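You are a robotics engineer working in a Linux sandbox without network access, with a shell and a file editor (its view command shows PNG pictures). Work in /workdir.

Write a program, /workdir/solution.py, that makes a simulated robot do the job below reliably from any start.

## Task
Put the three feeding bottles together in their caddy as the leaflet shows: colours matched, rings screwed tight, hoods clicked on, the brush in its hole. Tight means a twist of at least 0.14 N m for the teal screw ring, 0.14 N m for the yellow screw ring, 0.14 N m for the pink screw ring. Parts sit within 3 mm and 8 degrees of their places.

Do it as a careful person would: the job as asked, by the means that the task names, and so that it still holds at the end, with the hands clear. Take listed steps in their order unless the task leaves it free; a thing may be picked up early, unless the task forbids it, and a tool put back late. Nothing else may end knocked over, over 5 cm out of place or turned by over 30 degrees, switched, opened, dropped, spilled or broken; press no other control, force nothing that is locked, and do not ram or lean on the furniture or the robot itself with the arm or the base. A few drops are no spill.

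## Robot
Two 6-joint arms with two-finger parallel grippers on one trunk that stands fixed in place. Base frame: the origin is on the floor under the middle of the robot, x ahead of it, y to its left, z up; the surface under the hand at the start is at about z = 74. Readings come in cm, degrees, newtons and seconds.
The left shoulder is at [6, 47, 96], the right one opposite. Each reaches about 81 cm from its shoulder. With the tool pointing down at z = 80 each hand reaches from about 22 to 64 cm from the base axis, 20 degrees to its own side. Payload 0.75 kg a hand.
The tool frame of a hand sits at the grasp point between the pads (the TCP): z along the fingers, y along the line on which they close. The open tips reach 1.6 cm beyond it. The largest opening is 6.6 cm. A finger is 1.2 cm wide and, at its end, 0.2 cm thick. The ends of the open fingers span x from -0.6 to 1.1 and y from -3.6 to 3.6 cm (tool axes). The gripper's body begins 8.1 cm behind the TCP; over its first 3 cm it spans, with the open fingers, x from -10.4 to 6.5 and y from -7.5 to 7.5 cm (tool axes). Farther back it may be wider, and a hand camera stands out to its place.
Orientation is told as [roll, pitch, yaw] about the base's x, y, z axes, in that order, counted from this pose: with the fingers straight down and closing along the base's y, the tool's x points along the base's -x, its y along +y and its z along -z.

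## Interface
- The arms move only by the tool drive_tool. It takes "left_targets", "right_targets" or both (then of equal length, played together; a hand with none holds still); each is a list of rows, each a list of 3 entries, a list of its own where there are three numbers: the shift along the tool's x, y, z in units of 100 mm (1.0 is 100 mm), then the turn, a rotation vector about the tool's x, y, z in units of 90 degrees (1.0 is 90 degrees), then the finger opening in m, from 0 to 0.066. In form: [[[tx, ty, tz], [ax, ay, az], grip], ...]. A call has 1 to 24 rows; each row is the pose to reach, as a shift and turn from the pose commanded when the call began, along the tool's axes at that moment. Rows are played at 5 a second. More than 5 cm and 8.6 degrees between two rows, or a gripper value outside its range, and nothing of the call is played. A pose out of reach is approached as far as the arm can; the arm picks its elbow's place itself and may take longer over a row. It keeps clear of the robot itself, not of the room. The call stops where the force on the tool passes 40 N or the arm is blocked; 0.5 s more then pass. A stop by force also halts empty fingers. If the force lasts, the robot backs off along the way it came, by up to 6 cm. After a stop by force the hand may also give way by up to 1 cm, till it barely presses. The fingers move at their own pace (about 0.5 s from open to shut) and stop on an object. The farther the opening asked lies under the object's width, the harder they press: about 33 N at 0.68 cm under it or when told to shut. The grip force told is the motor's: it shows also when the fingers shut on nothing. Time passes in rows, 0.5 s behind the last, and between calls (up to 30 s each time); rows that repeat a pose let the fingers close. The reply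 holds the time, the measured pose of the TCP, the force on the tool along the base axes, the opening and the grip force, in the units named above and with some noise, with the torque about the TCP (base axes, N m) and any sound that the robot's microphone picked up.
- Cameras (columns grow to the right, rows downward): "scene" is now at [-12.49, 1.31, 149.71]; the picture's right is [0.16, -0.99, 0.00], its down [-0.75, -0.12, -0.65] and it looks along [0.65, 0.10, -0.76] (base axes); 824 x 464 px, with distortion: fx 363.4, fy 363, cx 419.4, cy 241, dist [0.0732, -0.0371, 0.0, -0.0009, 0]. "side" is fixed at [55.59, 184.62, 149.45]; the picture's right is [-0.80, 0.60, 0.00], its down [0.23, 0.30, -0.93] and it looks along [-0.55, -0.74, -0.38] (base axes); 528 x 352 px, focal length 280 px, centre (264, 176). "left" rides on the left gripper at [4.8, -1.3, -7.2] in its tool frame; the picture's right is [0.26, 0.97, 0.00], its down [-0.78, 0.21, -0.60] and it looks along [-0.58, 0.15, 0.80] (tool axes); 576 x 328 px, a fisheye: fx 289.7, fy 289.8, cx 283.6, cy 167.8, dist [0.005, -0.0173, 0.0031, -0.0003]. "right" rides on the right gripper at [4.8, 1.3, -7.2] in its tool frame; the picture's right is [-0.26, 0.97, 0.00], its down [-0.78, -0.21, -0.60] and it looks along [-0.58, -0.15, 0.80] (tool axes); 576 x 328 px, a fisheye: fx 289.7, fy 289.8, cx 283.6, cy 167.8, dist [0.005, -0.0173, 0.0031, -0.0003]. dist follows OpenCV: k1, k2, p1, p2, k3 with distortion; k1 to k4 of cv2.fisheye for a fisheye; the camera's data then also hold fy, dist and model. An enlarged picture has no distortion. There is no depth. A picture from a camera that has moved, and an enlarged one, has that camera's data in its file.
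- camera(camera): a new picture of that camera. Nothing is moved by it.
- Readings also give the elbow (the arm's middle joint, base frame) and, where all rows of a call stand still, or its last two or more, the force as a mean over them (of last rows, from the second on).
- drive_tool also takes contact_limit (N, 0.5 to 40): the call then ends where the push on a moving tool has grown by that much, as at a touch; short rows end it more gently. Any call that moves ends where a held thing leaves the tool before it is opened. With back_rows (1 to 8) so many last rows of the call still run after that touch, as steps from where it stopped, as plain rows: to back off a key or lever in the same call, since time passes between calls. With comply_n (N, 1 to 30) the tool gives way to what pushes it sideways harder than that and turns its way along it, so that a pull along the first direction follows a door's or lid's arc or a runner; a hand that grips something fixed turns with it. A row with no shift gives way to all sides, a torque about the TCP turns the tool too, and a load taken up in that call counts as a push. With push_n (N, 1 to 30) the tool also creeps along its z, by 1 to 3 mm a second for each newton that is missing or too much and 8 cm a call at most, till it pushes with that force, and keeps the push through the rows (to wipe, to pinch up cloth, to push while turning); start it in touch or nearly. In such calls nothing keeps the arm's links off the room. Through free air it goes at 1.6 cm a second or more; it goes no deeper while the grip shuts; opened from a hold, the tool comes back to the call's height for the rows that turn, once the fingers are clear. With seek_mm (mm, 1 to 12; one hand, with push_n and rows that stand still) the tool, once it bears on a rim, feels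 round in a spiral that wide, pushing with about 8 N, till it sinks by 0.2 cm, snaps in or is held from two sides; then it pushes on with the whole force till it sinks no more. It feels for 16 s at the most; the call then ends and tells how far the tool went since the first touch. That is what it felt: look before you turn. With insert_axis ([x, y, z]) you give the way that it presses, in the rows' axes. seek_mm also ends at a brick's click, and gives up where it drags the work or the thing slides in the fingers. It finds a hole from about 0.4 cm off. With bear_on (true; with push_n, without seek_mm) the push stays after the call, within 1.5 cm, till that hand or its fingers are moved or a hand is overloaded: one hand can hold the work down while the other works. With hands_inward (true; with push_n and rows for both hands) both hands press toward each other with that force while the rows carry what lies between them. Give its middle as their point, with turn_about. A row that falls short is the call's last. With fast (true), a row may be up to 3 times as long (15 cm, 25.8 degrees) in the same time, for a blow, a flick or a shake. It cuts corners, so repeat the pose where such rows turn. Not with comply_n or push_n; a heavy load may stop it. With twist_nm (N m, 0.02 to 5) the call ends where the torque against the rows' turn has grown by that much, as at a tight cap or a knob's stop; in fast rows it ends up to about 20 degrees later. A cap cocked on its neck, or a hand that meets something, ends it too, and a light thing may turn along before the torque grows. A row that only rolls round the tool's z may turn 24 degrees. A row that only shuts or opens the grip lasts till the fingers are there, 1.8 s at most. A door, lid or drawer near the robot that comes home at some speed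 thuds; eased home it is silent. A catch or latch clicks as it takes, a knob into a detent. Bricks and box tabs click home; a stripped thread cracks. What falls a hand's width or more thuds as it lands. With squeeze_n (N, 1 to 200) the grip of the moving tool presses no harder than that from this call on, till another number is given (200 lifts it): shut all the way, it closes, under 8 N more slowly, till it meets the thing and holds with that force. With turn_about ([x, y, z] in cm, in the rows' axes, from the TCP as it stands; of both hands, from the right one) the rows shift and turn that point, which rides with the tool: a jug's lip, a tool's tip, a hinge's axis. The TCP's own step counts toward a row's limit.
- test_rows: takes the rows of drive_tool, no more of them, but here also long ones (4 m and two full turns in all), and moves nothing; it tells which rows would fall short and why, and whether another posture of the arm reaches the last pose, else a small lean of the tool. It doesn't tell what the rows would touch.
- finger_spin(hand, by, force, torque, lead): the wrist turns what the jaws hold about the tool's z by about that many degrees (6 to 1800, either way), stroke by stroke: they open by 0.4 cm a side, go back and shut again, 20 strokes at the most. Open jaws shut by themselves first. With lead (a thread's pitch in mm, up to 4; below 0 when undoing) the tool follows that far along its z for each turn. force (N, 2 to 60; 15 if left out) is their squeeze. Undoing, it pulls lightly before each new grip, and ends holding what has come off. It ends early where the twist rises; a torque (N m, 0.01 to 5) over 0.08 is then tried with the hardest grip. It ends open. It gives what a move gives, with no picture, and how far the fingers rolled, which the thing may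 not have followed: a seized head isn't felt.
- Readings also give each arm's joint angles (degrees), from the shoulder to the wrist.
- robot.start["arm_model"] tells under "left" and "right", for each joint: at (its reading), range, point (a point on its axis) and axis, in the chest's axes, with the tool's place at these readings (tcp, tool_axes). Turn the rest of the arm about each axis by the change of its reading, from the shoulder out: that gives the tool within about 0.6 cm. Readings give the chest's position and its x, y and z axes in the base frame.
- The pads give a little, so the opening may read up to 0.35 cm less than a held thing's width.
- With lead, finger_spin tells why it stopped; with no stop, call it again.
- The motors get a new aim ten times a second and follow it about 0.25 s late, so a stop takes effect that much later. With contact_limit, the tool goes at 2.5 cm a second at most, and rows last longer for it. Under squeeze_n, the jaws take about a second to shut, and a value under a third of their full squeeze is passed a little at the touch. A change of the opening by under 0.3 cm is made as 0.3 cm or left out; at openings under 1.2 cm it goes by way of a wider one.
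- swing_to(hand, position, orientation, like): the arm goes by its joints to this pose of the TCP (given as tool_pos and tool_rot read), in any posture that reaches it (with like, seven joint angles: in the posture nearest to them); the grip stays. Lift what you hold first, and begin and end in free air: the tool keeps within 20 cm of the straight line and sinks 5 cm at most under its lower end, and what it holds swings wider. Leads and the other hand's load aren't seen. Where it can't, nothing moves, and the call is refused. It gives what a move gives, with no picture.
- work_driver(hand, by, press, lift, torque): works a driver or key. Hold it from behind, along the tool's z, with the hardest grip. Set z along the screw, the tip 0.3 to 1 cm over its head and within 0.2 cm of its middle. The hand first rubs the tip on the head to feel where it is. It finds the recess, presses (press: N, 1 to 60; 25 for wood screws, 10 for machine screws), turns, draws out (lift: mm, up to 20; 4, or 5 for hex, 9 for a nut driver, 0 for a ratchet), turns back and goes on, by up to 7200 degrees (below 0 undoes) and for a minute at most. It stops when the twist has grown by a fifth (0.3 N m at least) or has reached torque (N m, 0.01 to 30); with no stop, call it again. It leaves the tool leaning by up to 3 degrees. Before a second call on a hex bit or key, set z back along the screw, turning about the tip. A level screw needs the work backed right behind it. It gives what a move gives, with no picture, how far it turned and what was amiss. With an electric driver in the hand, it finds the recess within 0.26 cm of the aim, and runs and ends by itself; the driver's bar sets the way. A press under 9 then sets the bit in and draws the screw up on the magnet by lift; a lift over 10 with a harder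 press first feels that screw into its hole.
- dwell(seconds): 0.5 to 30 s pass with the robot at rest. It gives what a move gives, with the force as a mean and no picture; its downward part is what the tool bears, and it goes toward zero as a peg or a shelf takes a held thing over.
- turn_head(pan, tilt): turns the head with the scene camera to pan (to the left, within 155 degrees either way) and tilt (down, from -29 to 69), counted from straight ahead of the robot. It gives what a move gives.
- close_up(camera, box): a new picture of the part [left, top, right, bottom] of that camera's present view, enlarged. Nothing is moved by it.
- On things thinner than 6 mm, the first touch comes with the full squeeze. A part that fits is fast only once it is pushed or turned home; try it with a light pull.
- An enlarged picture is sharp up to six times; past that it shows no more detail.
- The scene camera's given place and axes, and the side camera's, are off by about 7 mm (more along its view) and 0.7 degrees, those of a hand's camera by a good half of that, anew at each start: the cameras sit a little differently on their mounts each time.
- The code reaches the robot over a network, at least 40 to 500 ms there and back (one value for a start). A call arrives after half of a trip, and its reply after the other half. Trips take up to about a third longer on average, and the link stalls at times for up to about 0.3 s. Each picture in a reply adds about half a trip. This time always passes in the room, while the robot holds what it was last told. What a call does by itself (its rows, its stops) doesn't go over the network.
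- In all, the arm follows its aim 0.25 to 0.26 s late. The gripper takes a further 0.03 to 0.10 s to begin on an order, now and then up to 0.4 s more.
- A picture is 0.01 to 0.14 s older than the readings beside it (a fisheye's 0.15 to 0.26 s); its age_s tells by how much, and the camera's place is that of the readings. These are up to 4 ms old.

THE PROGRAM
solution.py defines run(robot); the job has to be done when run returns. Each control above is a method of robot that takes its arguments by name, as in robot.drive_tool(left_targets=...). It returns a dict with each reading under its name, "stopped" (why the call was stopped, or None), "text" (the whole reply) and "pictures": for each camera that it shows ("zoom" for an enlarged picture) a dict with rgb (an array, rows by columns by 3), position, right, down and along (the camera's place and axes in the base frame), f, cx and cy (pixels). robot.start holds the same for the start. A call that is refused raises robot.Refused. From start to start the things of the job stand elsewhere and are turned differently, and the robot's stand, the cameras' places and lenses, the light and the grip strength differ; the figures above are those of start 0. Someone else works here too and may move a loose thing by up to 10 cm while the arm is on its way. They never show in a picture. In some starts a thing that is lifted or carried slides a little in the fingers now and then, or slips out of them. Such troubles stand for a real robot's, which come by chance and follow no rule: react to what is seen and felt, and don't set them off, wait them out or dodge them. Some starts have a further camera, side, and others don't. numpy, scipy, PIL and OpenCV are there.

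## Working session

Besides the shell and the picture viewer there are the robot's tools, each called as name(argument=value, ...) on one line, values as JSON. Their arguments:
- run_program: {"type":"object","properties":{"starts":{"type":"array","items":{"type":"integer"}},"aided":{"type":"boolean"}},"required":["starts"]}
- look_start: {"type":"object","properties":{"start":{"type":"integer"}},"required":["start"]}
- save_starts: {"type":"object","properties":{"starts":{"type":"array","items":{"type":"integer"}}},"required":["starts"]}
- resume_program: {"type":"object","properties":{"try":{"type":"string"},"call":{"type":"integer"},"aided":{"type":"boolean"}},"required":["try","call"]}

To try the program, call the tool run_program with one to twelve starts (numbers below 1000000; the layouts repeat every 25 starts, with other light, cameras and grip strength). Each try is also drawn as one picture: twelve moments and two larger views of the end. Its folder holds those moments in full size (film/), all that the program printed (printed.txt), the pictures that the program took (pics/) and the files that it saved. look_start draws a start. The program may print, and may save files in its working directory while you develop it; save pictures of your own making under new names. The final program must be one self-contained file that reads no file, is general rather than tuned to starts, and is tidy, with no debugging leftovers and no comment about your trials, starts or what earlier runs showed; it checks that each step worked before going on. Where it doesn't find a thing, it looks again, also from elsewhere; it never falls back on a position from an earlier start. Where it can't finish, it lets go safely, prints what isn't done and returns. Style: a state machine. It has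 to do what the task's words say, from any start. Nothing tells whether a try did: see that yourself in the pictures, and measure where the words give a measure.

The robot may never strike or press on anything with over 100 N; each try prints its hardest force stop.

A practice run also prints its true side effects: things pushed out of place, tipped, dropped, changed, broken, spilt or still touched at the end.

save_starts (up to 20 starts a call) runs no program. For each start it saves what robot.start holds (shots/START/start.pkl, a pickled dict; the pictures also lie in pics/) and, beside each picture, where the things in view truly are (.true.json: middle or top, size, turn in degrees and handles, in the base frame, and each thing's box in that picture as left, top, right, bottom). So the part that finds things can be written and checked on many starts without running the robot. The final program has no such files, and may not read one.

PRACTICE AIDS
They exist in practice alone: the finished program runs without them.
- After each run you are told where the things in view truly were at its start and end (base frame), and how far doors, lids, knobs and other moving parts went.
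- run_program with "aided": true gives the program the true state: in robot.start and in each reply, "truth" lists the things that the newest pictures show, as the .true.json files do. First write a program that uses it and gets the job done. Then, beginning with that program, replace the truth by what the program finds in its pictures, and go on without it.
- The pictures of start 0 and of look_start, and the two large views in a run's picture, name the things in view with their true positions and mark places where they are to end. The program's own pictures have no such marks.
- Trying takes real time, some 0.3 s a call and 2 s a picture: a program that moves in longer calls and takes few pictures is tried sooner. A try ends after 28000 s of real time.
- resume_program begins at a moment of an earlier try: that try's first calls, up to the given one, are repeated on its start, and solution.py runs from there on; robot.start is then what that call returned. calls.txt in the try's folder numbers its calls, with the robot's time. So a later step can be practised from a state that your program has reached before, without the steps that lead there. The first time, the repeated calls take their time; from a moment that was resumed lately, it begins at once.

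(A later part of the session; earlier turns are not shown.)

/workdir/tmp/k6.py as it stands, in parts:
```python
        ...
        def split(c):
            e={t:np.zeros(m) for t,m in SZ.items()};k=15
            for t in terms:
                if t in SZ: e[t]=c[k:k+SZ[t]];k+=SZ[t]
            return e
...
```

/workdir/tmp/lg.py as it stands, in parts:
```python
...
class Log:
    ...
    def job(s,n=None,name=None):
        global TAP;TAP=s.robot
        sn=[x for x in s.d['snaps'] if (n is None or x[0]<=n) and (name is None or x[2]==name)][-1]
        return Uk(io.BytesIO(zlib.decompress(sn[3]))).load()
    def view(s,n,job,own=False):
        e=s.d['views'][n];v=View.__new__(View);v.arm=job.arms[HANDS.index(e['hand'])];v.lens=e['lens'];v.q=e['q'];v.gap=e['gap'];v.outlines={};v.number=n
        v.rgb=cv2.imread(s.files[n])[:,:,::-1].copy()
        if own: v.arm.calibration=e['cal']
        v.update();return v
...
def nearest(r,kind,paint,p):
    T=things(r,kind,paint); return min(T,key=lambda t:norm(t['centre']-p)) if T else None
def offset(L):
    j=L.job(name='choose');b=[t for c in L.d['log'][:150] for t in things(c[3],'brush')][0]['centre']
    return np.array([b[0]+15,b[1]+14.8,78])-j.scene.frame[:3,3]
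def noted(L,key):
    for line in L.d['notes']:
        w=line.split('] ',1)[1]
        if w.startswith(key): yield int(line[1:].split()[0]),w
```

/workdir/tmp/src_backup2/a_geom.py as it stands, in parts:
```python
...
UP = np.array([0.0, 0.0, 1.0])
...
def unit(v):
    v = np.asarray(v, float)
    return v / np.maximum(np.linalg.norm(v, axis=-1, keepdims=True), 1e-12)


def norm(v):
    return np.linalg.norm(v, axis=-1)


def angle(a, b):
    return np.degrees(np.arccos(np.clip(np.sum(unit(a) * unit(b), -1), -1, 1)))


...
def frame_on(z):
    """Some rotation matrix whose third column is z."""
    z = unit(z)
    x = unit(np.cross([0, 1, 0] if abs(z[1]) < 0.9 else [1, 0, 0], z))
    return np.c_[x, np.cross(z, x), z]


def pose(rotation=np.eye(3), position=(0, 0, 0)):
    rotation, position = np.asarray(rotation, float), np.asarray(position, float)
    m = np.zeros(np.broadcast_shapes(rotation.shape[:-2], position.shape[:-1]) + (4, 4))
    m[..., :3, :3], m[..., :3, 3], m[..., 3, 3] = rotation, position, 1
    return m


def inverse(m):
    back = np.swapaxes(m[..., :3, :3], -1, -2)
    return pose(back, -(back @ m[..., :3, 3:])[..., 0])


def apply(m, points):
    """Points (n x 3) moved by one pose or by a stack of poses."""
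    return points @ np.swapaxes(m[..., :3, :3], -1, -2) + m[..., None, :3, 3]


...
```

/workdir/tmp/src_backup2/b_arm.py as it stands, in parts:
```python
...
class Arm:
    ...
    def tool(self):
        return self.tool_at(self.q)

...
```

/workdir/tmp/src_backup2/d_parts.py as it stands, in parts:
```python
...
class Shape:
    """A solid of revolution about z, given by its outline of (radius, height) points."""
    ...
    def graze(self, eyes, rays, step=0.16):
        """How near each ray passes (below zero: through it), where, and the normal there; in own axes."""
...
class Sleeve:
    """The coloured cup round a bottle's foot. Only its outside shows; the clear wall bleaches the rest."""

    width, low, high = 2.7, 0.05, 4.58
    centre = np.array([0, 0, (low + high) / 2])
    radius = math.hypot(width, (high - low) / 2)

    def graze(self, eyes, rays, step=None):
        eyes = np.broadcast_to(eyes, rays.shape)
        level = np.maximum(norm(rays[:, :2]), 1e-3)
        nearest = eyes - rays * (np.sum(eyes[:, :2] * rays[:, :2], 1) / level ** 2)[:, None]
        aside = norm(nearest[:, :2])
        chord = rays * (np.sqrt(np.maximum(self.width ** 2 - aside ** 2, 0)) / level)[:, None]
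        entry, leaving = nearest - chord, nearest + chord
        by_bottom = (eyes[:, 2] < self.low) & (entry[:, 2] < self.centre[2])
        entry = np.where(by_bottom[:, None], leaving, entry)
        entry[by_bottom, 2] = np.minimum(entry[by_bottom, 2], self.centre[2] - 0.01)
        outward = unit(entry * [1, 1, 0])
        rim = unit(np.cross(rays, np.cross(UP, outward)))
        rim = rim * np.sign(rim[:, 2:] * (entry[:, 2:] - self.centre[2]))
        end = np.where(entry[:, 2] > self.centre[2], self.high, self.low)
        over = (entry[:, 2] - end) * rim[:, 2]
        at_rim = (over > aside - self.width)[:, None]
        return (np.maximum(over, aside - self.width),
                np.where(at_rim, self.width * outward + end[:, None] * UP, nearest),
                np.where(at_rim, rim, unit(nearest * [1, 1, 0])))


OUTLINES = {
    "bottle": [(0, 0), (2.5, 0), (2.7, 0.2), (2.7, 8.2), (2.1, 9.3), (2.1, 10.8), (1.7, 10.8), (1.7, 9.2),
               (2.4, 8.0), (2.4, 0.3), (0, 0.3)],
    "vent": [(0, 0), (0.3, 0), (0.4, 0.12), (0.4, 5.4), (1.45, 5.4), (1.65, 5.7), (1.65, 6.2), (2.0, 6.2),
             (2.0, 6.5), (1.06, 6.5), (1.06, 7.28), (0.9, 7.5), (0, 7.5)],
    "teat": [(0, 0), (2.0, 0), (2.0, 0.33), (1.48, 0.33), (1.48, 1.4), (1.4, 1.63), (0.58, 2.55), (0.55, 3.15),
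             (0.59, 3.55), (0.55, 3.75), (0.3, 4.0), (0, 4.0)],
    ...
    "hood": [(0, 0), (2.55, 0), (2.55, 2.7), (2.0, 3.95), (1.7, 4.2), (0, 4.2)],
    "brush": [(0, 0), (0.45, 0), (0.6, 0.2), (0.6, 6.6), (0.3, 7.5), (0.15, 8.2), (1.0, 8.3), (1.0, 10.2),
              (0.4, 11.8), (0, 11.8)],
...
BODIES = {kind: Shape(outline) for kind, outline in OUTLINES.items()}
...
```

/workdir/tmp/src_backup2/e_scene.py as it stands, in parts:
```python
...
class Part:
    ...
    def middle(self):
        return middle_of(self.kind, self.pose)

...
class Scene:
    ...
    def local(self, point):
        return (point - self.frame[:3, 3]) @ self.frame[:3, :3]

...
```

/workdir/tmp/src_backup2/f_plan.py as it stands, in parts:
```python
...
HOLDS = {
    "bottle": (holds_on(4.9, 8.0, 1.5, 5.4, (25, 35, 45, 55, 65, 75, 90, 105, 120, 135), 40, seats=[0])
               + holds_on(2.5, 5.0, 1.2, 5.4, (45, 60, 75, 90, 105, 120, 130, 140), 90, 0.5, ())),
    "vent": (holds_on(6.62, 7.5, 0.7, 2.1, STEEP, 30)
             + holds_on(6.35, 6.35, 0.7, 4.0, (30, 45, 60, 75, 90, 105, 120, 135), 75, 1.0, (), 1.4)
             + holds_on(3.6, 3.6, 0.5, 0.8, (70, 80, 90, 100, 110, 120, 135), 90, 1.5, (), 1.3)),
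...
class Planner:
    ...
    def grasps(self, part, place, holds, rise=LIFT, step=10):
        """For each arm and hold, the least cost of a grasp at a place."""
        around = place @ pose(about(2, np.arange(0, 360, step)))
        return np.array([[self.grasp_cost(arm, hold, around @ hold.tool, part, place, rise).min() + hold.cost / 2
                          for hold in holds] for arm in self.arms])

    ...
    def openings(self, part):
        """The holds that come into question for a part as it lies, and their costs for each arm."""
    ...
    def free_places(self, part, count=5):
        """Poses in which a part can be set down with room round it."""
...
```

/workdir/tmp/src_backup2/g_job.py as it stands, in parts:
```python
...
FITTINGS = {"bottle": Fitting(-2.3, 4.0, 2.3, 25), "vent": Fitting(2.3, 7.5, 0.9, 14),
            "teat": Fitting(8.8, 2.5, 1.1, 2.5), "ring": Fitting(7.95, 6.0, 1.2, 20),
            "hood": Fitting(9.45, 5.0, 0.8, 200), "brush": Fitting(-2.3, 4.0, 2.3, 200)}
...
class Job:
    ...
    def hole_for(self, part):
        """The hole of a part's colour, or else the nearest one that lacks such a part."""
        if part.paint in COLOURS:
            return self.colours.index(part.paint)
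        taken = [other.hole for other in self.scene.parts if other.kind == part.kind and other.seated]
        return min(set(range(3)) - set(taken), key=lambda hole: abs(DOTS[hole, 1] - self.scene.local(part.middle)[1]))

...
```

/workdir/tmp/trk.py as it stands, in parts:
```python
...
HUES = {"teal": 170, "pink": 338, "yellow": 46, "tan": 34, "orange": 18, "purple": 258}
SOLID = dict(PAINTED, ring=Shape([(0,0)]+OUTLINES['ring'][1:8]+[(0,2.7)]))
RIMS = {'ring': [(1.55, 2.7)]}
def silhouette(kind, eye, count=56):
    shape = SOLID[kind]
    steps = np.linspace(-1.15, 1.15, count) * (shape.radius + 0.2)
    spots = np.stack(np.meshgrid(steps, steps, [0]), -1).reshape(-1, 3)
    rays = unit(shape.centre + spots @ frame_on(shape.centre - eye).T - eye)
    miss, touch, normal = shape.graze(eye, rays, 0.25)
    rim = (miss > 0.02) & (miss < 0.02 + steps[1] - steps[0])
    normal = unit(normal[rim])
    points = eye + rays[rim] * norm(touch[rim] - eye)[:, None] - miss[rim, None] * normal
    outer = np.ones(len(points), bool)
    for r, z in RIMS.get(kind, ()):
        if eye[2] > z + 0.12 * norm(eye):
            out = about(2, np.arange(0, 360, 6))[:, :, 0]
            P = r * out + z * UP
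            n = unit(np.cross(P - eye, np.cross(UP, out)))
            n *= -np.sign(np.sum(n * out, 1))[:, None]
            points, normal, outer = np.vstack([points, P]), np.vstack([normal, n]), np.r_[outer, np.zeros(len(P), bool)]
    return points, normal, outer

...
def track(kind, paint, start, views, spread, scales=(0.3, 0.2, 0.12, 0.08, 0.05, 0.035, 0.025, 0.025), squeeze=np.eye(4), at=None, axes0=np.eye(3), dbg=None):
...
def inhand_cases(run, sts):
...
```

```bash
cd /workdir/tmp && cat > t25.py <<'E'
from trk import *
kind=sys.argv[1]
C=[c for c in inhand_cases(18,range(4)) if c[4].kind==kind and c[6] is not None]
O=np.array({'ring':[(0,0),(2.48,0),(2.58,.1),(2.58,1.9),(2.48,2.0),(2.2,2.0),(2.2,2.6),(2.1,2.7),(0,2.7)],
 'hood':[(0, 0),(2.45,0),(2.55,.1), (2.55, 2.6),(2.5,2.9), (2.05, 3.85),(1.9,4.08), (1.6, 4.2), (0, 4.2)],
 'teat':[(0, 0), (1.92, 0),(2,.08), (2.0, 0.25),(1.92,.33), (1.48, 0.33), (1.48, 1.4), (1.4, 1.63), (0.65, 2.45),(.55,2.7), (0.55, 3.15),(0.59, 3.55), (0.55, 3.75), (0.3, 4.0), (0, 4.0)],
 'vent':OUTLINES['vent'],'brush':OUTLINES['brush'][:5]+[(0,7.5)]}[kind],float)
O0=O.copy();rim=np.array([1.55,2.7]);P={}
for it in range(5):
    SOLID[kind]=Shape(O);RIMS['ring']=[tuple(rim)]
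    m=2*len(O)+2;H=np.zeros((m,m));g=np.zeros(m);E=[];S=[]
    for st,n,j,v,p,old,t,off in C:
        sq=np.eye(4)
        if kind=='teat':
            if not 2<v.gap<3: continue
            sq=v.tool@np.diag([1,min(1,v.gap/2.96),1,1])@inverse(v.tool)
        dbg=[];new,sh=track(kind,p.paint,P.get((st,n),v.tool@old),[v],(.5,.2,.5,3,8,3),squeeze=sq,axes0=v.tool[:3,:3],dbg=dbg,**({'scales':(.06,.04,.025,.025)} if it else {}))
        if sh<.5: continue
        P[st,n]=new
        at,f,merit,own,n0,_,outer,res,slope=dbg
        rz=np.c_[norm(own[:,:2]),own[:,2]];nr=np.c_[np.sum(n0[:,:2]*unit(own[:,:2]),1),n0[:,2]]
        a,b=O[:-1],O[1:];s=np.clip(np.einsum('nkd,kd->nk',rz[:,None]-a,b-a)/np.sum((b-a)**2,1),0,1);d=norm(rz[:,None]-a-s[...,None]*(b-a));k=d.argmin(1);s=s[np.arange(len(k)),k]
        J=np.zeros((len(k),len(O)+1,2));i=np.arange(len(k))
        J[i,k]+=(1-s)[:,None]*nr;J[i,k+1]+=s[:,None]*nr;J[~outer]=0;J[~outer,-1]=nr[~outer];J=J.reshape(len(k),-1)
        w=merit/(1+(res/.03)**2)**2/.03**2*60/len(k)
        e=apply(new,np.array([BODIES[kind].centre]))[0]+off-t['centre'];ah=unit(new[:3,3]-v.eye)
        A=np.c_[J,slope];F=A.T@(w[:,None]*A);G=A.T@(w*res)
        u=np.r_[np.zeros(m),ah,0,0,0];F+=np.outer(u,u)/.1**2;G+=-u*(e@ah)/.1**2;F[m:,m:]+=np.diag([.1,.1,.1,.01,.01,.01])
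        K=F[:m,m:]@np.linalg.inv(F[m:,m:]);H+=F[:m,:m]-K@F[m:,:m];g+=G[:m]-K@G[m:];E.append(e@ah);S.append(sh)
    pr=np.full((len(O)+1,2),1/.04**2);pr[0]=1e9;pr[1,1]=1e9;pr[-2,0]=1e9
    cur=np.vstack([O-O0,rim-[1.55,2.7]]).ravel()
    d=np.linalg.solve(H+np.diag(pr.ravel()),g-pr.ravel()*cur).reshape(-1,2);O=O+d[:-1];rim=rim+d[-1];O[0]=0;O[-1]=[0,O[-2,1]]
    print(it,len(E),'depth',np.median(E).round(3),np.std(E).round(3),'share',np.mean(S).round(3))
print([tuple(x) for x in O.round(3).tolist()],rim.round(3).tolist())
E
export OMP_NUM_THREADS=1 OPENBLAS_NUM_THREADS=1; (python3 t25.py ring; python3 t25.py hood; python3 t25.py brush) > o1.txt & (python3 t25.py teat; python3 t25.py vent) > o2.txt; wait; cat o1.txt o2.txt
```

```text
0 22 depth -0.088 0.078 share 0.8
1 22 depth -0.019 0.076 share 0.846
2 22 depth -0.015 0.076 share 0.85
3 22 depth -0.015 0.077 share 0.852
4 22 depth -0.015 0.077 share 0.852
[(0.0, 0.0), (2.521, -0.0), (2.582, 0.084), (2.59, 1.88), (2.514, 2.021), (2.215, 2.002), (2.208, 2.616), (2.131, 2.711), (0.0, 2.711)] [1.544, 2.728]
0 16 depth -0.172 0.08 share 0.668
1 17 depth -0.036 0.092 share 0.709
2 17 depth -0.047 0.091 share 0.722
3 17 depth -0.046 0.09 share 0.727
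4 17 depth -0.048 0.09 share 0.728
[(0.0, 0.0), (2.48, -0.0), (2.562, 0.031), (2.558, 2.599), (2.561, 2.973), (2.103, 3.847), (1.877, 4.128), (1.642, 4.238), (0.0, 4.238)] [1.55, 2.7]
0 3 depth -0.045 0.075 share 0.647
1 3 depth 0.021 0.07 share 0.664
2 3 depth 0.019 0.069 share 0.669
3 3 depth 0.016 0.069 share 0.662
4 3 depth 0.017 0.069 share 0.664
[(0.0, 0.0), (0.454, -0.0), (0.606, 0.205), (0.601, 6.59), (0.313, 7.511), (0.0, 7.511)] [1.55, 2.7]
0 22 depth -0.187 0.1 share 0.736
1 22 depth -0.05 0.09 share 0.784
2 22 depth -0.036 0.093 share 0.797
3 22 depth -0.035 0.092 share 0.8
4 22 depth -0.04 0.092 share 0.813
[(0.0, 0.0), (1.977, -0.0), (2.024, 0.03), (2.02, 0.285), (1.923, 0.33), (1.486, 0.33), (1.515, 1.406), (1.43, 1.658), (0.667, 2.479), (0.551, 2.686), (0.518, 3.17), (0.595, 3.574), (0.574, 3.74), (0.302, 4.024), (0.0, 4.024)] [1.55, 2.7]
0 30 depth 0.03 0.088 share 0.763
1 30 depth -0.004 0.094 share 0.783
2 30 depth -0.007 0.104 share 0.783
3 30 depth -0.016 0.101 share 0.788
4 30 depth -0.012 0.099 share 0.789
[(0.0, 0.0), (0.305, -0.0), (0.398, 0.172), (0.393, 5.395), (1.425, 5.401), (1.626, 5.703), (1.652, 6.199), (1.987, 6.198), (1.984, 6.505), (1.062, 6.501), (1.061, 7.283), (0.912, 7.505), (0.0, 7.505)] [1.55, 2.7]
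```

```bash
cd /workdir && python3 - <<'E'
import re
p='src/d_parts.py';s=open(p).read()
a=s.index('    "teat": [(0, 0)');b=s.index('    "brush": [(0, 0)')
s=s[:a]+'''    "teat": [(0, 0), (2.02, 0), (2.02, 0.3), (1.5, 0.33), (1.515, 1.4), (1.43, 1.66), (0.66, 2.48), (0.55, 2.69),
             (0.52, 3.17), (0.6, 3.57), (0.57, 3.75), (0.3, 4.02), (0, 4.02)],
    "ring": [(2.15, 0), (2.52, 0), (2.585, 0.08), (2.59, 1.88), (2.51, 2.02), (2.21, 2.02), (2.21, 2.62),
             (2.13, 2.71), (1.545, 2.72), (1.55, 2.3), (2.0, 2.3), (2.15, 1.9)],
    "hood": [(0, 0), (2.5, 0), (2.565, 0.04), (2.565, 2.96), (2.1, 3.86), (1.88, 4.13), (1.64, 4.24), (0, 4.24)],
'''+s[b:]
open(p,'w').write(s)
E
cd tmp; export OMP_NUM_THREADS=1 OPENBLAS_NUM_THREADS=1; sed -i "s/^RIMS = .*/RIMS = {'ring': [(1.545, 2.72)]}/; s/+\[(0,2.7)\]/+[(0,2.72)]/" trk.py; python3 t24.py bottle,vent,brush | cut -c1-150 | awk 'NR%2==0 || /median/'; for s in 0 2 3; do grep -n "SETBACK\|STATE survey\|lost" ../runs/018_start$s/notes.txt | head -12; done
```

```text
0 168 purple vent l 100 old [ 0.1  -0.17  0.1   2.17] new [ 0.35 -0.19  0.07  2.94] tilt 72 sh 0.82 y 0.03 0.00 g 0.63
0 203 teal bottle l 35 old [ 0.14 -0.04  0.01 -0.64] new [-0.06 -0.05  0.04 -0.41] tilt 1 sh 0.55 y -0.01 0.01 g 5.22
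0 233 yellow bottle l 25 old [ 0.2  -0.15  0.1  -0.34] new [-0.09 -0.13  0.08 -0.25] tilt 1 sh 0.57 y 0.04 -0.01 g 5.22
0 262 pink bottle l 45 old [-0.06 -0.06  0.11 -0.6 ] new [-0.14 -0.07  0.12 -0.59] tilt 1 sh 0.53 y 0.06 -0.01 g 5.25
0 305 purple vent r 45 old [-0.06  0.07 -0.05  0.56] new [ 0.12  0.04 -0.02  1.05] tilt 0 sh 0.73 y 0.04 0.00 g 1.96
0 338 purple vent l 45 old [ 0.   -0.13 -0.08 -0.77] new [ 0.   -0.16 -0.11 -0.29] tilt 2 sh 0.96 y 0.02 0.02 g 1.96
0 368 purple vent l 35 old [ 0.03 -0.05  0.05  0.23] new [-0.02 -0.04  0.04  0.27] tilt 0 sh 0.82 y 0.13 -0.03 g 1.96
1 162 purple vent l 75 old [ 0.03 -0.01 -0.13 -0.21] new [ 0.04  0.   -0.13 -0.04] tilt 75 sh 0.60 y -0.07 0.02 g 3.8
1 192 teal bottle l 35 old [ 0.09  0.02  0.06 -0.36] new [-0.04  0.01  0.05  0.19] tilt 5 sh 0.51 y 0.07 -0.01 g 5.23
1 222 yellow bottle l 25 old [ 0.06  0.03 -0.03  0.16] new [-0.15  0.03 -0.    0.15] tilt 0 sh 0.60 y 0.01 -0.00 g 5.27
1 256 pink bottle l 55 old [ 0.   -0.04  0.16  0.22] new [-0.07 -0.02  0.15  0.27] tilt 1 sh 0.58 y 0.03 -0.01 g 5.19
1 295 purple vent l 35 old [ 0.12 -0.11 -0.03  0.27] new [ 0.12 -0.1  -0.03  0.09] tilt 75 sh 0.74 y 0.01 0.00 g 1.95
1 325 purple vent l 45 old [ 0.03  0.04 -0.07  0.27] new [ 0.03  0.01 -0.07  0.63] tilt 75 sh 0.73 y 0.04 -0.01 g 1.97
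1 359 purple vent l 45 old [ 0.09 -0.07 -0.01  0.21] new [ 0.17 -0.09 -0.03  0.06] tilt 66 sh 0.71 y 0.01 0.00 g 1.95
1 1252 orange brush r 35 old [ 0.15 -0.05  0.22  2.12] new [-0.16 -0.05 -0.11  0.37] tilt 1 sh 0.77 y 0.08 0.01 g 1.05
1 1259 orange brush r 35 old [ 0.12  0.08 -0.04 -1.47] new [-0.05  0.05 -0.07 -0.42] tilt 2 sh 0.59 y 0.07 0.00 g 1.05
2 165 purple vent r 100 old [-0.18  0.04 -0.04  0.01] new [-0.09  0.03 -0.07  1.27] tilt 75 sh 0.80 y 0.04 -0.01 g 0.65
2 198 teal bottle l 35 old [ 0.12 -0.05 -0.02  0.15] new [-0.07 -0.03  0.    0.51] tilt 1 sh 0.56 y -0.06 0.01 g 5.27
2 229 yellow bottle l 120 old [ 0.14 -0.1   0.01  2.22] new [ 0.01 -0.1   0.05  0.48] tilt 88 sh 0.49 y -0.04 0.01 g 5.27
2 262 yellow bottle r 65 old [-0.45 -0.1   0.02  0.5 ] new [-0.14 -0.02  0.03 -1.49] tilt 2 sh 0.60 y 0.02 0.00 g 5.18
2 340 yellow bottle r 65 old [  0.17  -0.11   0.5  -33.57] new [  0.08  -0.16   0.55 -32.98] tilt 45 sh 0.07 y -0.17 0.01 g 5.12
2 347 yellow bottle r 65 old [ -0.55   0.61  -0.32 -22.96] new [-0.26  0.14 -0.21 -9.93] tilt 118 sh 0.33 y -0.01 0.02 g 5.12
2 383 yellow bottle r 55 old [-0.16 -0.04 -0.01 -0.76] new [-0.13 -0.05  0.01  0.05] tilt 89 sh 0.66 y 0.03 0.00 g 5.21
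2 390 yellow bottle r 55 old [-0.26  0.1   0.03  0.03] new [-0.18  0.09 -0.   -0.65] tilt 1 sh 0.66 y 0.08 -0.00 g 5.21
2 484 yellow bottle r 55 old [0.55 0.07 0.12 2.71] new [-0.04  0.04  0.07 -0.48] tilt 1 sh 0.57 y 0.07 -0.01 g 5.21
2 518 yellow bottle r 35 old [-0.01  0.1   0.06  0.08] new [-0.08  0.1   0.07  0.29] tilt 0 sh 0.60 y 0.06 0.00 g 5.24
2 525 yellow bottle r 35 old [ 0.02  0.06  0.01 -0.27] new [-0.21  0.08 -0.01 -0.76] tilt 1 sh 0.57 y 0.16 -0.03 g 5.24
2 558 pink bottle r 55 old [-0.14  0.08  0.05  0.36] new [-0.24  0.06  0.03  1.19] tilt 2 sh 0.53 y 0.09 0.00 g 5.21
2 630 purple vent l 45 old [ 0.07  0.   -0.1   0.78] new [ 0.07 -0.03 -0.14 -0.44] tilt 76 sh 0.81 y -0.16 0.04 g 1.95
2 659 purple vent l 55 old [ 0.1  -0.06 -0.01  0.52] new [ 0.09 -0.06  0.02  0.87] tilt 75 sh 0.80 y 0.00 -0.01 g 1.95
2 692 purple vent r 65 old [ 0.08  0.05 -0.11 -1.22] new [ 0.09  0.06 -0.06 -0.59] tilt 75 sh 0.70 y 0.09 -0.01 g 1.98
3 166 teal bottle l 35 old [-0.05 -0.02  0.    0.11] new [-0.24 -0.04 -0.01 -0.68] tilt 1 sh 0.62 y -0.06 0.02 g 5.23
3 202 yellow bottle l 65 old [ 0.15  0.22 -0.03  0.67] new [-0.13  0.26  0.07 -0.87] tilt 90 sh 0.70 y -0.02 0.00 g 5.19
3 238 pink bottle l 55 old [-0.18 -0.06 -0.01 -0.1 ] new [-0.19 -0.08 -0.01 -0.23] tilt 1 sh 0.63 y 0.03 -0.00 g 5.23
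3 279 purple vent l 35 old [-0.03 -0.08 -0.04 -0.33] new [ 0.02 -0.1  -0.03 -0.17] tilt 1 sh 0.84 y 0.02 -0.00 g 1.95
3 310 purple vent l 35 old [-0.07 -0.1   0.15 -0.33] new [-0.06 -0.09  0.15 -0.27] tilt 3 sh 0.79 y -0.03 0.01 g 1.95
3 338 purple vent l 45 old [-0.13 -0.12 -0.01 -0.58] new [-0.06 -0.1  -0.03  0.08] tilt 76 sh 0.75 y -0.06 0.02 g 1.99
vent median [ 0.02 -0.06 -0.01  0.27  0.03 -0.06 -0.03  0.23] mad [0.08 0.09 0.08 0.56 0.09 0.07 0.08 0.62] std [0.1  0.09 0.08 0.92 0.09 0.08 0.08 1.
bottle median [-0.    0.01  0.03  0.1  -0.12  0.01  0.04 -0.2 ] mad [0.23 0.09 0.06 0.76 0.11 0.09 0.06 0.83] std [0.25 0.13 0.14 7.54 0.1  0.1  0.14 
brush median [ 0.15  0.08  0.01 -0.3  -0.05  0.05 -0.07 -0.16] mad [0.05 0.1  0.07 1.74 0.11 0.01 0.04 0.38] std [0.06 0.08 0.11 1.5  0.08 0.05 0.03 0
3:[96 186s] STATE survey 
4:[147 267s] lost []
231:[666 1210s] SETBACK there is no room for the right hand at the yellow ring
343:[1040 1960s] SETBACK the yellow hood does not go into its place
404:[1146 2122s] STATE survey pink hood
405:[1196 2205s] lost []
407:[1196 2205s] STATE survey pink hood
408:[1248 2295s] lost []
410:[1248 2295s] STATE survey pink hood
411:[1300 2387s] lost []
413:[1300 2387s] STATE survey pink hood
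414:[1352 2483s] lost []
3:[95 187s] STATE survey 
4:[144 266s] lost []
81:[336 583s] SETBACK the yellow bottle does not go into its place
125:[477 763s] SETBACK the yellow bottle does not go into its place
184:[593 948s] SETBACK the fingers missed the purple vent
187:[603 972s] search purple vent True [43.69 29.31 75.25] lost []
265:[772 1253s] SETBACK the tan teat does not sit in its place
268:[781 1272s] search tan teat True [46.94 -5.98 76.14] lost []
299:[839 1374s] SETBACK the right arm was stopped: stopped in row 4 (right hand): the held thing left the tool; the commanded pose is now the measured one
304:[844 1382s] SETBACK the right arm was stopped: stopped in row 11 (right hand): the held thing left the tool; the commanded pose is now the measured one
307:[854 1402s] search tan teat True [33.44 -7.75 76.04] lost ['orange brush']
331:[941 1520s] STATE survey tan teat
3:[96 183s] STATE survey 
4:[146 266s] lost []
118:[377 689s] SETBACK the fingers missed the tan teat
121:[387 709s] search tan teat True [ 56.6  -17.61  77.18] lost []
136:[408 752s] SETBACK the fingers missed the tan teat
139:[418 772s] search tan teat True [ 56.59 -17.62  77.21] lost []
231:[687 1150s] SETBACK the fingers missed the teal ring
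234:[696 1165s] search teal ring True [ 68.29 -10.47  76.76] lost []
249:[718 1215s] SETBACK the fingers missed the teal ring
252:[727 1231s] search teal ring True [70.56 -8.91 76.29] lost []
346:[1138 2076s] STATE survey pink ring
347:[1188 2159s] lost []
```

```bash
cd /workdir/tmp; export OMP_NUM_THREADS=1 OPENBLAS_NUM_THREADS=1; python3 t24.py bottle,vent,brush 0:203 0:262 2:525 2:229 1:1259 0:168 >/dev/null
```

```text
(no output)
```

View /workdir/tmp/a.png

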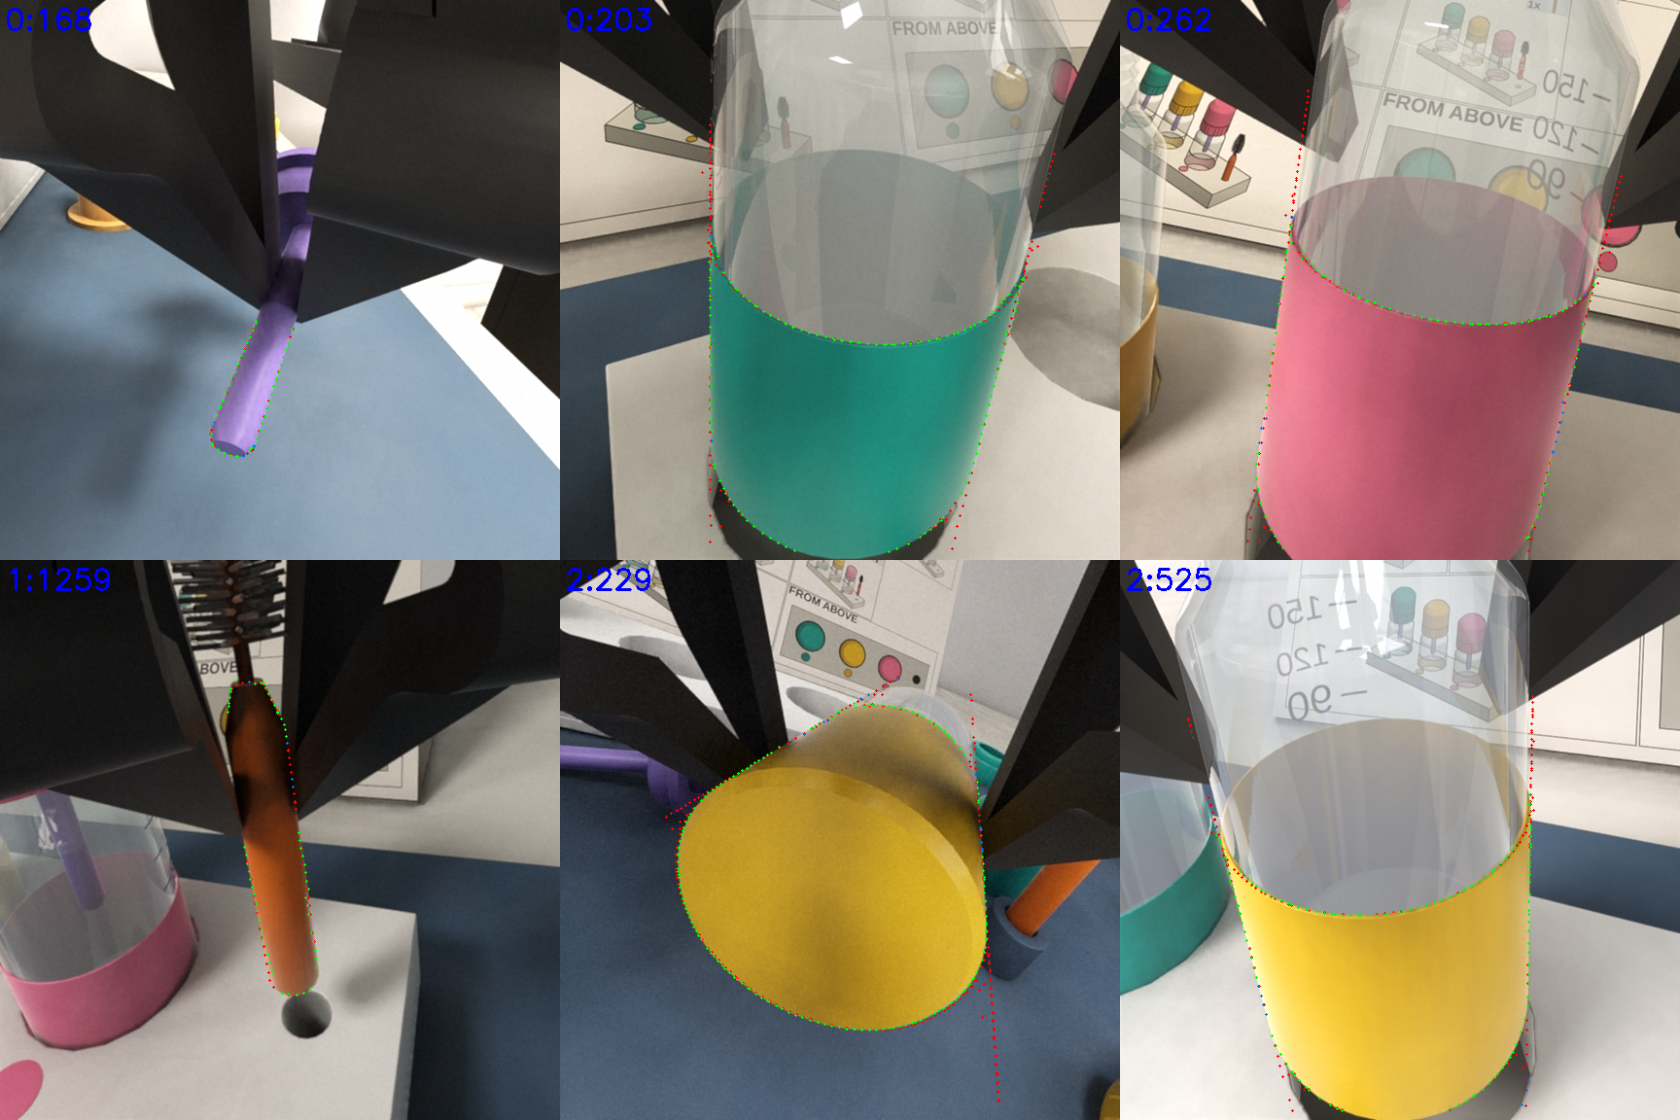

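```bash
cd /workdir/tmp; export OMP_NUM_THREADS=1 OPENBLAS_NUM_THREADS=1; python3 - <<'E'
s=open('trk.py').read()
s=s.replace("""    outer = np.ones(len(points), bool)
""","""    true = abs(shape.graze(eye, unit(points - eye))[0]) < 0.015
    points, normal = points[true], normal[true]
    outer = np.ones(len(points), bool)
""")
open('trk.py','w').write(s)
E
cat > t26.py <<'E'
from trk import *
C=[c for c in inhand_cases(18,range(4)) if c[4].kind=='bottle' and c[6] is not None and c[1] not in(340,347)]
for w,lo,hi in [(2.7,.05,4.58),(2.73,.05,4.58),(2.73,.1,4.58),(2.73,.05,4.64),(2.73,.1,4.66),(2.73,.1,4.52),(2.73,0,4.58)]:
    Sleeve.width,Sleeve.low,Sleeve.high=w,lo,hi;E=[]
    for st,n,j,v,p,old,t,off in C:
        new,sh=track('bottle',p.paint,v.tool@old,[v],(.5,.2,.5,3,8,3),axes0=v.tool[:3,:3],scales=(.2,.1,.05,.025,.025))
        e=apply(new,BODIES[p.kind].centre[None])[0]+off-t['centre'];ah=unit(new[:3,3]-v.eye);sd=unit(np.cross(UP,ah))
        E.append([e@ah,e@np.cross(ah,sd),angle(new[:3,2],UP)-t['tilt'],sh])
    print(w,lo,hi,np.mean(E,0).round(3).tolist(),np.std(E,0).round(3).tolist())
E
python3 t26.py
```

```text
2.7 0.05 4.58 [-0.104, 0.038, -0.716, 0.724] [0.089, 0.093, 4.244, 0.114]
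2.73 0.05 4.58 [0.006, 0.059, -0.787, 0.728] [0.087, 0.1, 4.092, 0.116]
2.73 0.1 4.58 [0.03, 0.055, -0.721, 0.725] [0.087, 0.094, 4.188, 0.12]
2.73 0.05 4.64 [0.023, 0.034, -0.699, 0.724] [0.088, 0.093, 4.129, 0.114]
2.73 0.1 4.66 [0.039, 0.022, -0.753, 0.728] [0.087, 0.091, 4.177, 0.114]
2.73 0.1 4.52 [0.02, 0.081, -0.55, 0.719] [0.09, 0.103, 4.261, 0.118]
2.73 0 4.58 [-0.01, 0.064, -0.681, 0.726] [0.09, 0.104, 3.948, 0.112]
```

```bash
cd /workdir/tmp; export OMP_NUM_THREADS=1 OPENBLAS_NUM_THREADS=1; cat > t27.py <<'E'
from lg import *
for st,n in ((0,1196),(2,941),(3,1188)):
    L=Log(18,st);j=L.job(n,'choose');sc=j.scene
    todo=[p for p in sc.parts if not p.done];print('==',st,[str(p) for p in todo])
    for p in todo:
        if p.kind==todo[0].kind and p.pose is not None:
            print(p,p.middle,'local',sc.local(p.middle),'tilt',angle(p.pose[:3,2],UP),'axis',p.pose[:3,2],'shunned',[(a.name,h.slant) for a,h in j.shunned[p]])
            holds,c=j.planner.openings(p);print([(h.slant,h.roll,round(h.height,1),c[:,k].round(1).tolist()) for k,h in enumerate(holds) if np.isfinite(c[:,k].min())])
            seat=j.seat(p.kind,j.hole_for(p));c=j.planner.grasps(p,seat,HOLDS[p.kind],FITTINGS[p.kind].rise);print('seat',[(h.slant,h.roll,c[:,k].round(1).tolist()) for k,h in enumerate(HOLDS[p.kind]) if np.isfinite(c[:,k].min())])
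            print('free',len(j.planner.free_places(p)))
    print([(str(p),p.middle.round(1).tolist(),int(angle(p.pose[:3,2],UP))) for p in sc.parts if p.pose is not None and not p.seated])
E
python3 t27.py
```

```text
== 0 ['teal hood', 'orange brush']
teal hood [ 42.25 -31.53  76.35] local [ -6.16 -33.5   -1.71] tilt 178.4997888267526 axis [-0.01  0.02 -1.  ] shunned []
[(135, 0, np.float64(1.8), [inf, 2.6]), (135, 180, np.float64(1.8), [inf, 2.9]), (150, 0, np.float64(1.8), [inf, 2.6]), (150, 180, np.float64(1.8), [inf, 3.2])]
seat [(0, 0, [0.9, inf]), (0, 180, [1.4, inf]), (15, 0, [0.2, inf]), (15, 180, [0.7, inf]), (25, 0, [0.0, inf]), (25, 180, [0.6, inf]), (35, 0, [0.3, inf]), (35, 180, [0.8, inf]), (45, 0, [0.9, 6.1]), (45, 180, [1.4, inf]), (55, 0, [1.3, 8.9]), (55, 180, [1.8, 7.6]), (65, 0, [1.6, 8.4]), (65, 180, [2.1, 3.7])]
free 5
[('teal hood', [42.3, -31.5, 76.3], 178), ('orange brush', [33.2, -12.8, 78.7], 0)]
== 2 ['tan teat', 'teal ring', 'yellow ring', 'pink ring', 'teal hood', 'yellow hood', 'pink hood', 'orange brush']
tan teat [46.95 -5.98 76.14] local [-6.69  2.26 -1.88] tilt 111.89291420233113 axis [ 0.65  0.66 -0.37] shunned []
[]
seat [(0, 0, [inf, 1.9]), (0, 180, [inf, 2.4]), (15, 0, [inf, 0.9]), (15, 180, [inf, 1.4]), (25, 0, [inf, 0.7]), (25, 180, [inf, 1.3]), (35, 0, [inf, 0.9]), (35, 180, [inf, 1.7]), (45, 0, [inf, 1.6]), (45, 180, [inf, 2.2]), (55, 0, [inf, 1.9]), (55, 180, [inf, 2.6]), (65, 0, [inf, 2.2]), (65, 180, [inf, 2.9]), (50, 0, [inf, 2.0]), (50, 180, [inf, 2.5]), (70, 0, [inf, 2.3]), (70, 180, [inf, 2.8])]
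free 5
[('tan teat', [46.9, -6.0, 76.1], 111), ('teal ring', [57.2, -34.2, 76.5], 4), ('yellow ring', [31.0, -24.5, 76.0], 14), ('pink ring', [50.5, -42.8, 76.5], 5), ('teal hood', [43.8, -26.2, 77.2], 0), ('yellow hood', [36.9, -39.5, 77.1], 2), ('pink hood', [59.5, -45.0, 77.1], 1)]
== 3 ['teal ring', 'teal hood', 'yellow hood', 'pink hood', 'orange brush']
teal ring [70.57 -8.91 76.3 ] local [ 12.34 -15.31  -1.86] tilt 12.370600532143433 axis [ 0.21 -0.01  0.98] shunned [('right', 40), ('right', 45)]
[]
seat [(15, 0, [0.2, inf]), (15, 180, [0.7, inf]), (25, 0, [0.0, inf]), (25, 180, [0.6, inf]), (35, 0, [0.2, inf]), (35, 180, [0.9, inf]), (45, 0, [0.8, inf]), (45, 180, [1.3, inf]), (55, 0, [1.3, inf]), (55, 180, [1.8, inf]), (65, 0, [1.6, inf]), (65, 180, [2.2, inf])]
free 5
[('teal ring', [70.6, -8.9, 76.3], 12), ('teal hood', [37.2, -33.1, 76.9], 15), ('yellow hood', [37.5, -23.3, 77.4], 0), ('pink hood', [72.2, -31.2, 76.3], 1), ('orange brush', [43.1, -8.3, 78.8], 0)]
```

```bash
cd /workdir && sed -i 's/width, low, high = 2.7, 0.05, 4.58/width, low, high = 2.725, 0.05, 4.62/' src/d_parts.py && cd tmp; export OMP_NUM_THREADS=1 OPENBLAS_NUM_THREADS=1; cat > t28.py <<'E'
from trk import *
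# pre-grasp fits: old vs tracker (all views), tracker (last view only)
R={}
for st in range(4):
    L=Log(18,st);off=offset(L);S=L.d['snaps'];F=list(noted(L,'follow'))
    for i,s in enumerate(S):
        if s[2]!='inspect' or S[i+1][2]!='take': continue
        fs=[(n,w) for n,w in F if s[0]<n<=S[i+2][0]]
        j=L.job(s[0],'inspect');p=j.part;V=[L.view(n,j) for n,w in fs]
        pos,ax=[np.array(x.split(),float) for x in re.findall(r'\[([-\d\. ]+)\]',fs[-1][1])[:2]];old=pose(frame_on(ax),pos)
        t=nearest(L.calls[fs[-1][0]][3],p.kind,p.paint,cen(p)+off)
        if t is None: continue
        a,sa=track(p.kind,p.paint,old,V,(1,1,.3,6,6,6),scales=(.3,.2,.12,.08,.06,.05,.05))
        b,sb=track(p.kind,p.paint,a,V[-1:],(.15,.15,.15,1.5,1.5,1.5),scales=(.12,.08,.05,.03,.03))
        ih=[(n,w) for n,w in noted(L,'in hand') if fs[-1][0]<n<=S[i+2][0]+0]
        def err(P):
            e=apply(P,BODIES[p.kind].centre[None])[0]+off-t['centre']
            return np.r_[e,angle(P[:3,2],UP)-t['tilt']]
        print(st,fs[-1][0],p,err(old),err(a),f'{sa:.2f}',err(b),f'{sb:.2f}',t['tilt'])
        R.setdefault(p.kind,[]).append([err(old),err(a),err(b)])
for k,r in R.items(): print(k,np.sqrt(np.mean(np.square(r),0)).ravel())
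E
python3 t28.py | awk 'NR%3==0 || !/^[0-9]/'
```

```text
0 223 yellow bottle [-0.13  0.07  0.25  0.  ] [-0.15  0.09  0.25  0.84] 0.60 [-0.09  0.03  0.12  0.86] 0.70 0
0 325 purple vent [-0.21  0.03 -0.09 -0.5 ] [-0.19  0.01 -0.06 -0.09] 0.76 [-0.16  0.06 -0.08 -0.31] 0.83 76
0 436 tan teat [-0.15 -0.12  0.02  0.57] [-0.17 -0.11 -0.01  0.14] 0.67 [-0.31 -0.06 -0.13  1.04] 0.71 0
0 658 yellow ring [ 0.09 -0.13  0.13  1.72] [ 0.07 -0.13  0.13  0.22] 0.84 [ 0.06 -0.12  0.13  0.18] 0.88 0
0 968 yellow hood [ 0.16 -0.01  0.2   2.86] [ 0.17 -0.03  0.18  0.33] 0.75 [ 0.17 -0.    0.16  0.92] 0.68 0
1 153 purple vent [-0.12 -0.01  0.01 -0.51] [-0.08 -0.01  0.01 -0.65] 0.76 [-0.11  0.03  0.04 -0.41] 0.78 76
1 248 pink bottle [-0.09 -0.07  0.07  0.  ] [-0.07 -0.03  0.09  1.38] 0.59 [-0.13 -0.11  0.02  1.01] 0.67 0
1 349 purple vent [-0.06  0.   -0.02  0.53] [-0.05 -0.   -0.06  0.49] 0.78 [-0.05 -0.02 -0.13  0.64] 0.67 66
1 457 tan teat [-0.1   0.02  0.08  0.57] [-0.06  0.    0.06  0.91] 0.82 [-0.01 -0.03  0.01  0.77] 0.81 0
1 594 teal ring [-0.12  0.01  0.07  1.28] [-0.1  -0.01  0.05  0.23] 0.86 [-0.08 -0.06  0.01  0.2 ] 0.94 0
1 1052 teal hood [-0.11  0.    0.01 -0.61] [-0.11 -0.03 -0.07 -0.32] 0.76 [-0.13 -0.05 -0.08 -0.34] 0.72 14
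1 1184 pink hood [-0.14 -0.04  0.1   0.57] [-0.12 -0.02  0.09  0.42] 0.89 [-0.12 -0.02  0.09  0.43] 0.90 0
2 186 teal bottle [-0.12  0.03  0.08  0.57] [-0.16  0.05  0.02  0.97] 0.48 [-0.24  0.03 -0.09  0.49] 0.58 0
2 373 yellow bottle [ 0.07  0.03  0.04 -0.57] [ 0.01 -0.03  0.02 -0.36] 0.66 [ 0.08  0.03  0.06 -1.6 ] 0.67 90
2 586 purple vent [-0.13  0.07  0.09  0.  ] [-0.12  0.07  0.04  0.75] 0.80 [-0.18  0.12 -0.02  0.57] 0.86 0
2 685 purple vent [-0.03  0.02 -0.08 -1.04] [-0.02  0.02 -0.07 -0.78] 0.84 [-0.01  0.05 -0.07 -0.67] 0.92 76
2 834 tan teat [-0.08  0.    0.    0.43] [-0.1  -0.01  0.   -0.58] 0.76 [-0.16 -0.01 -0.1   0.71] 0.78 20
3 193 yellow bottle [ 0.22  0.07  0.13 -0.57] [ 0.24  0.04  0.12 -1.22] 0.76 [ 0.24  0.08  0.17 -1.79] 0.79 90
3 302 purple vent [0.16 0.08 0.13 0.57] [0.16 0.07 0.12 0.63] 0.77 [0.15 0.13 0.1  0.5 ] 0.82 0
3 404 tan teat [-0.19 -0.05  0.08  0.  ] [-0.22  0.    0.06  0.68] 0.77 [-0.22  0.05  0.04  0.72] 0.70 0
3 576 tan teat [-0.03  0.17  0.01 -0.11] [-0.05  0.16  0.02 -0.71] 0.78 [-0.11  0.17 -0.1   0.49] 0.76 20
3 745 yellow ring [-0.27  0.03  0.03  0.81] [-0.27  0.03  0.05  0.48] 0.85 [-0.26  0.03  0.04  1.41] 0.78 0
vent [0.12 0.07 0.09 0.54 0.11 0.07 0.08 0.58 0.11 0.07 0.09 0.51]
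bottle [0.14 0.06 0.13 0.51 0.16 0.05 0.13 1.36 0.16 0.06 0.09 1.24]
teat [0.13 0.07 0.05 0.55 0.15 0.07 0.04 1.09 0.18 0.07 0.07 1.08]
ring [0.15 0.05 0.13 1.01 0.14 0.06 0.11 0.38 0.13 0.06 0.1  0.46]
hood [0.14 0.04 0.12 2.15 0.12 0.03 0.1  0.71 0.14 0.03 0.1  0.61]
brush [0.1  0.01 0.03 0.57 0.07 0.02 0.01 0.42 0.14 0.13 0.07 0.11]
```

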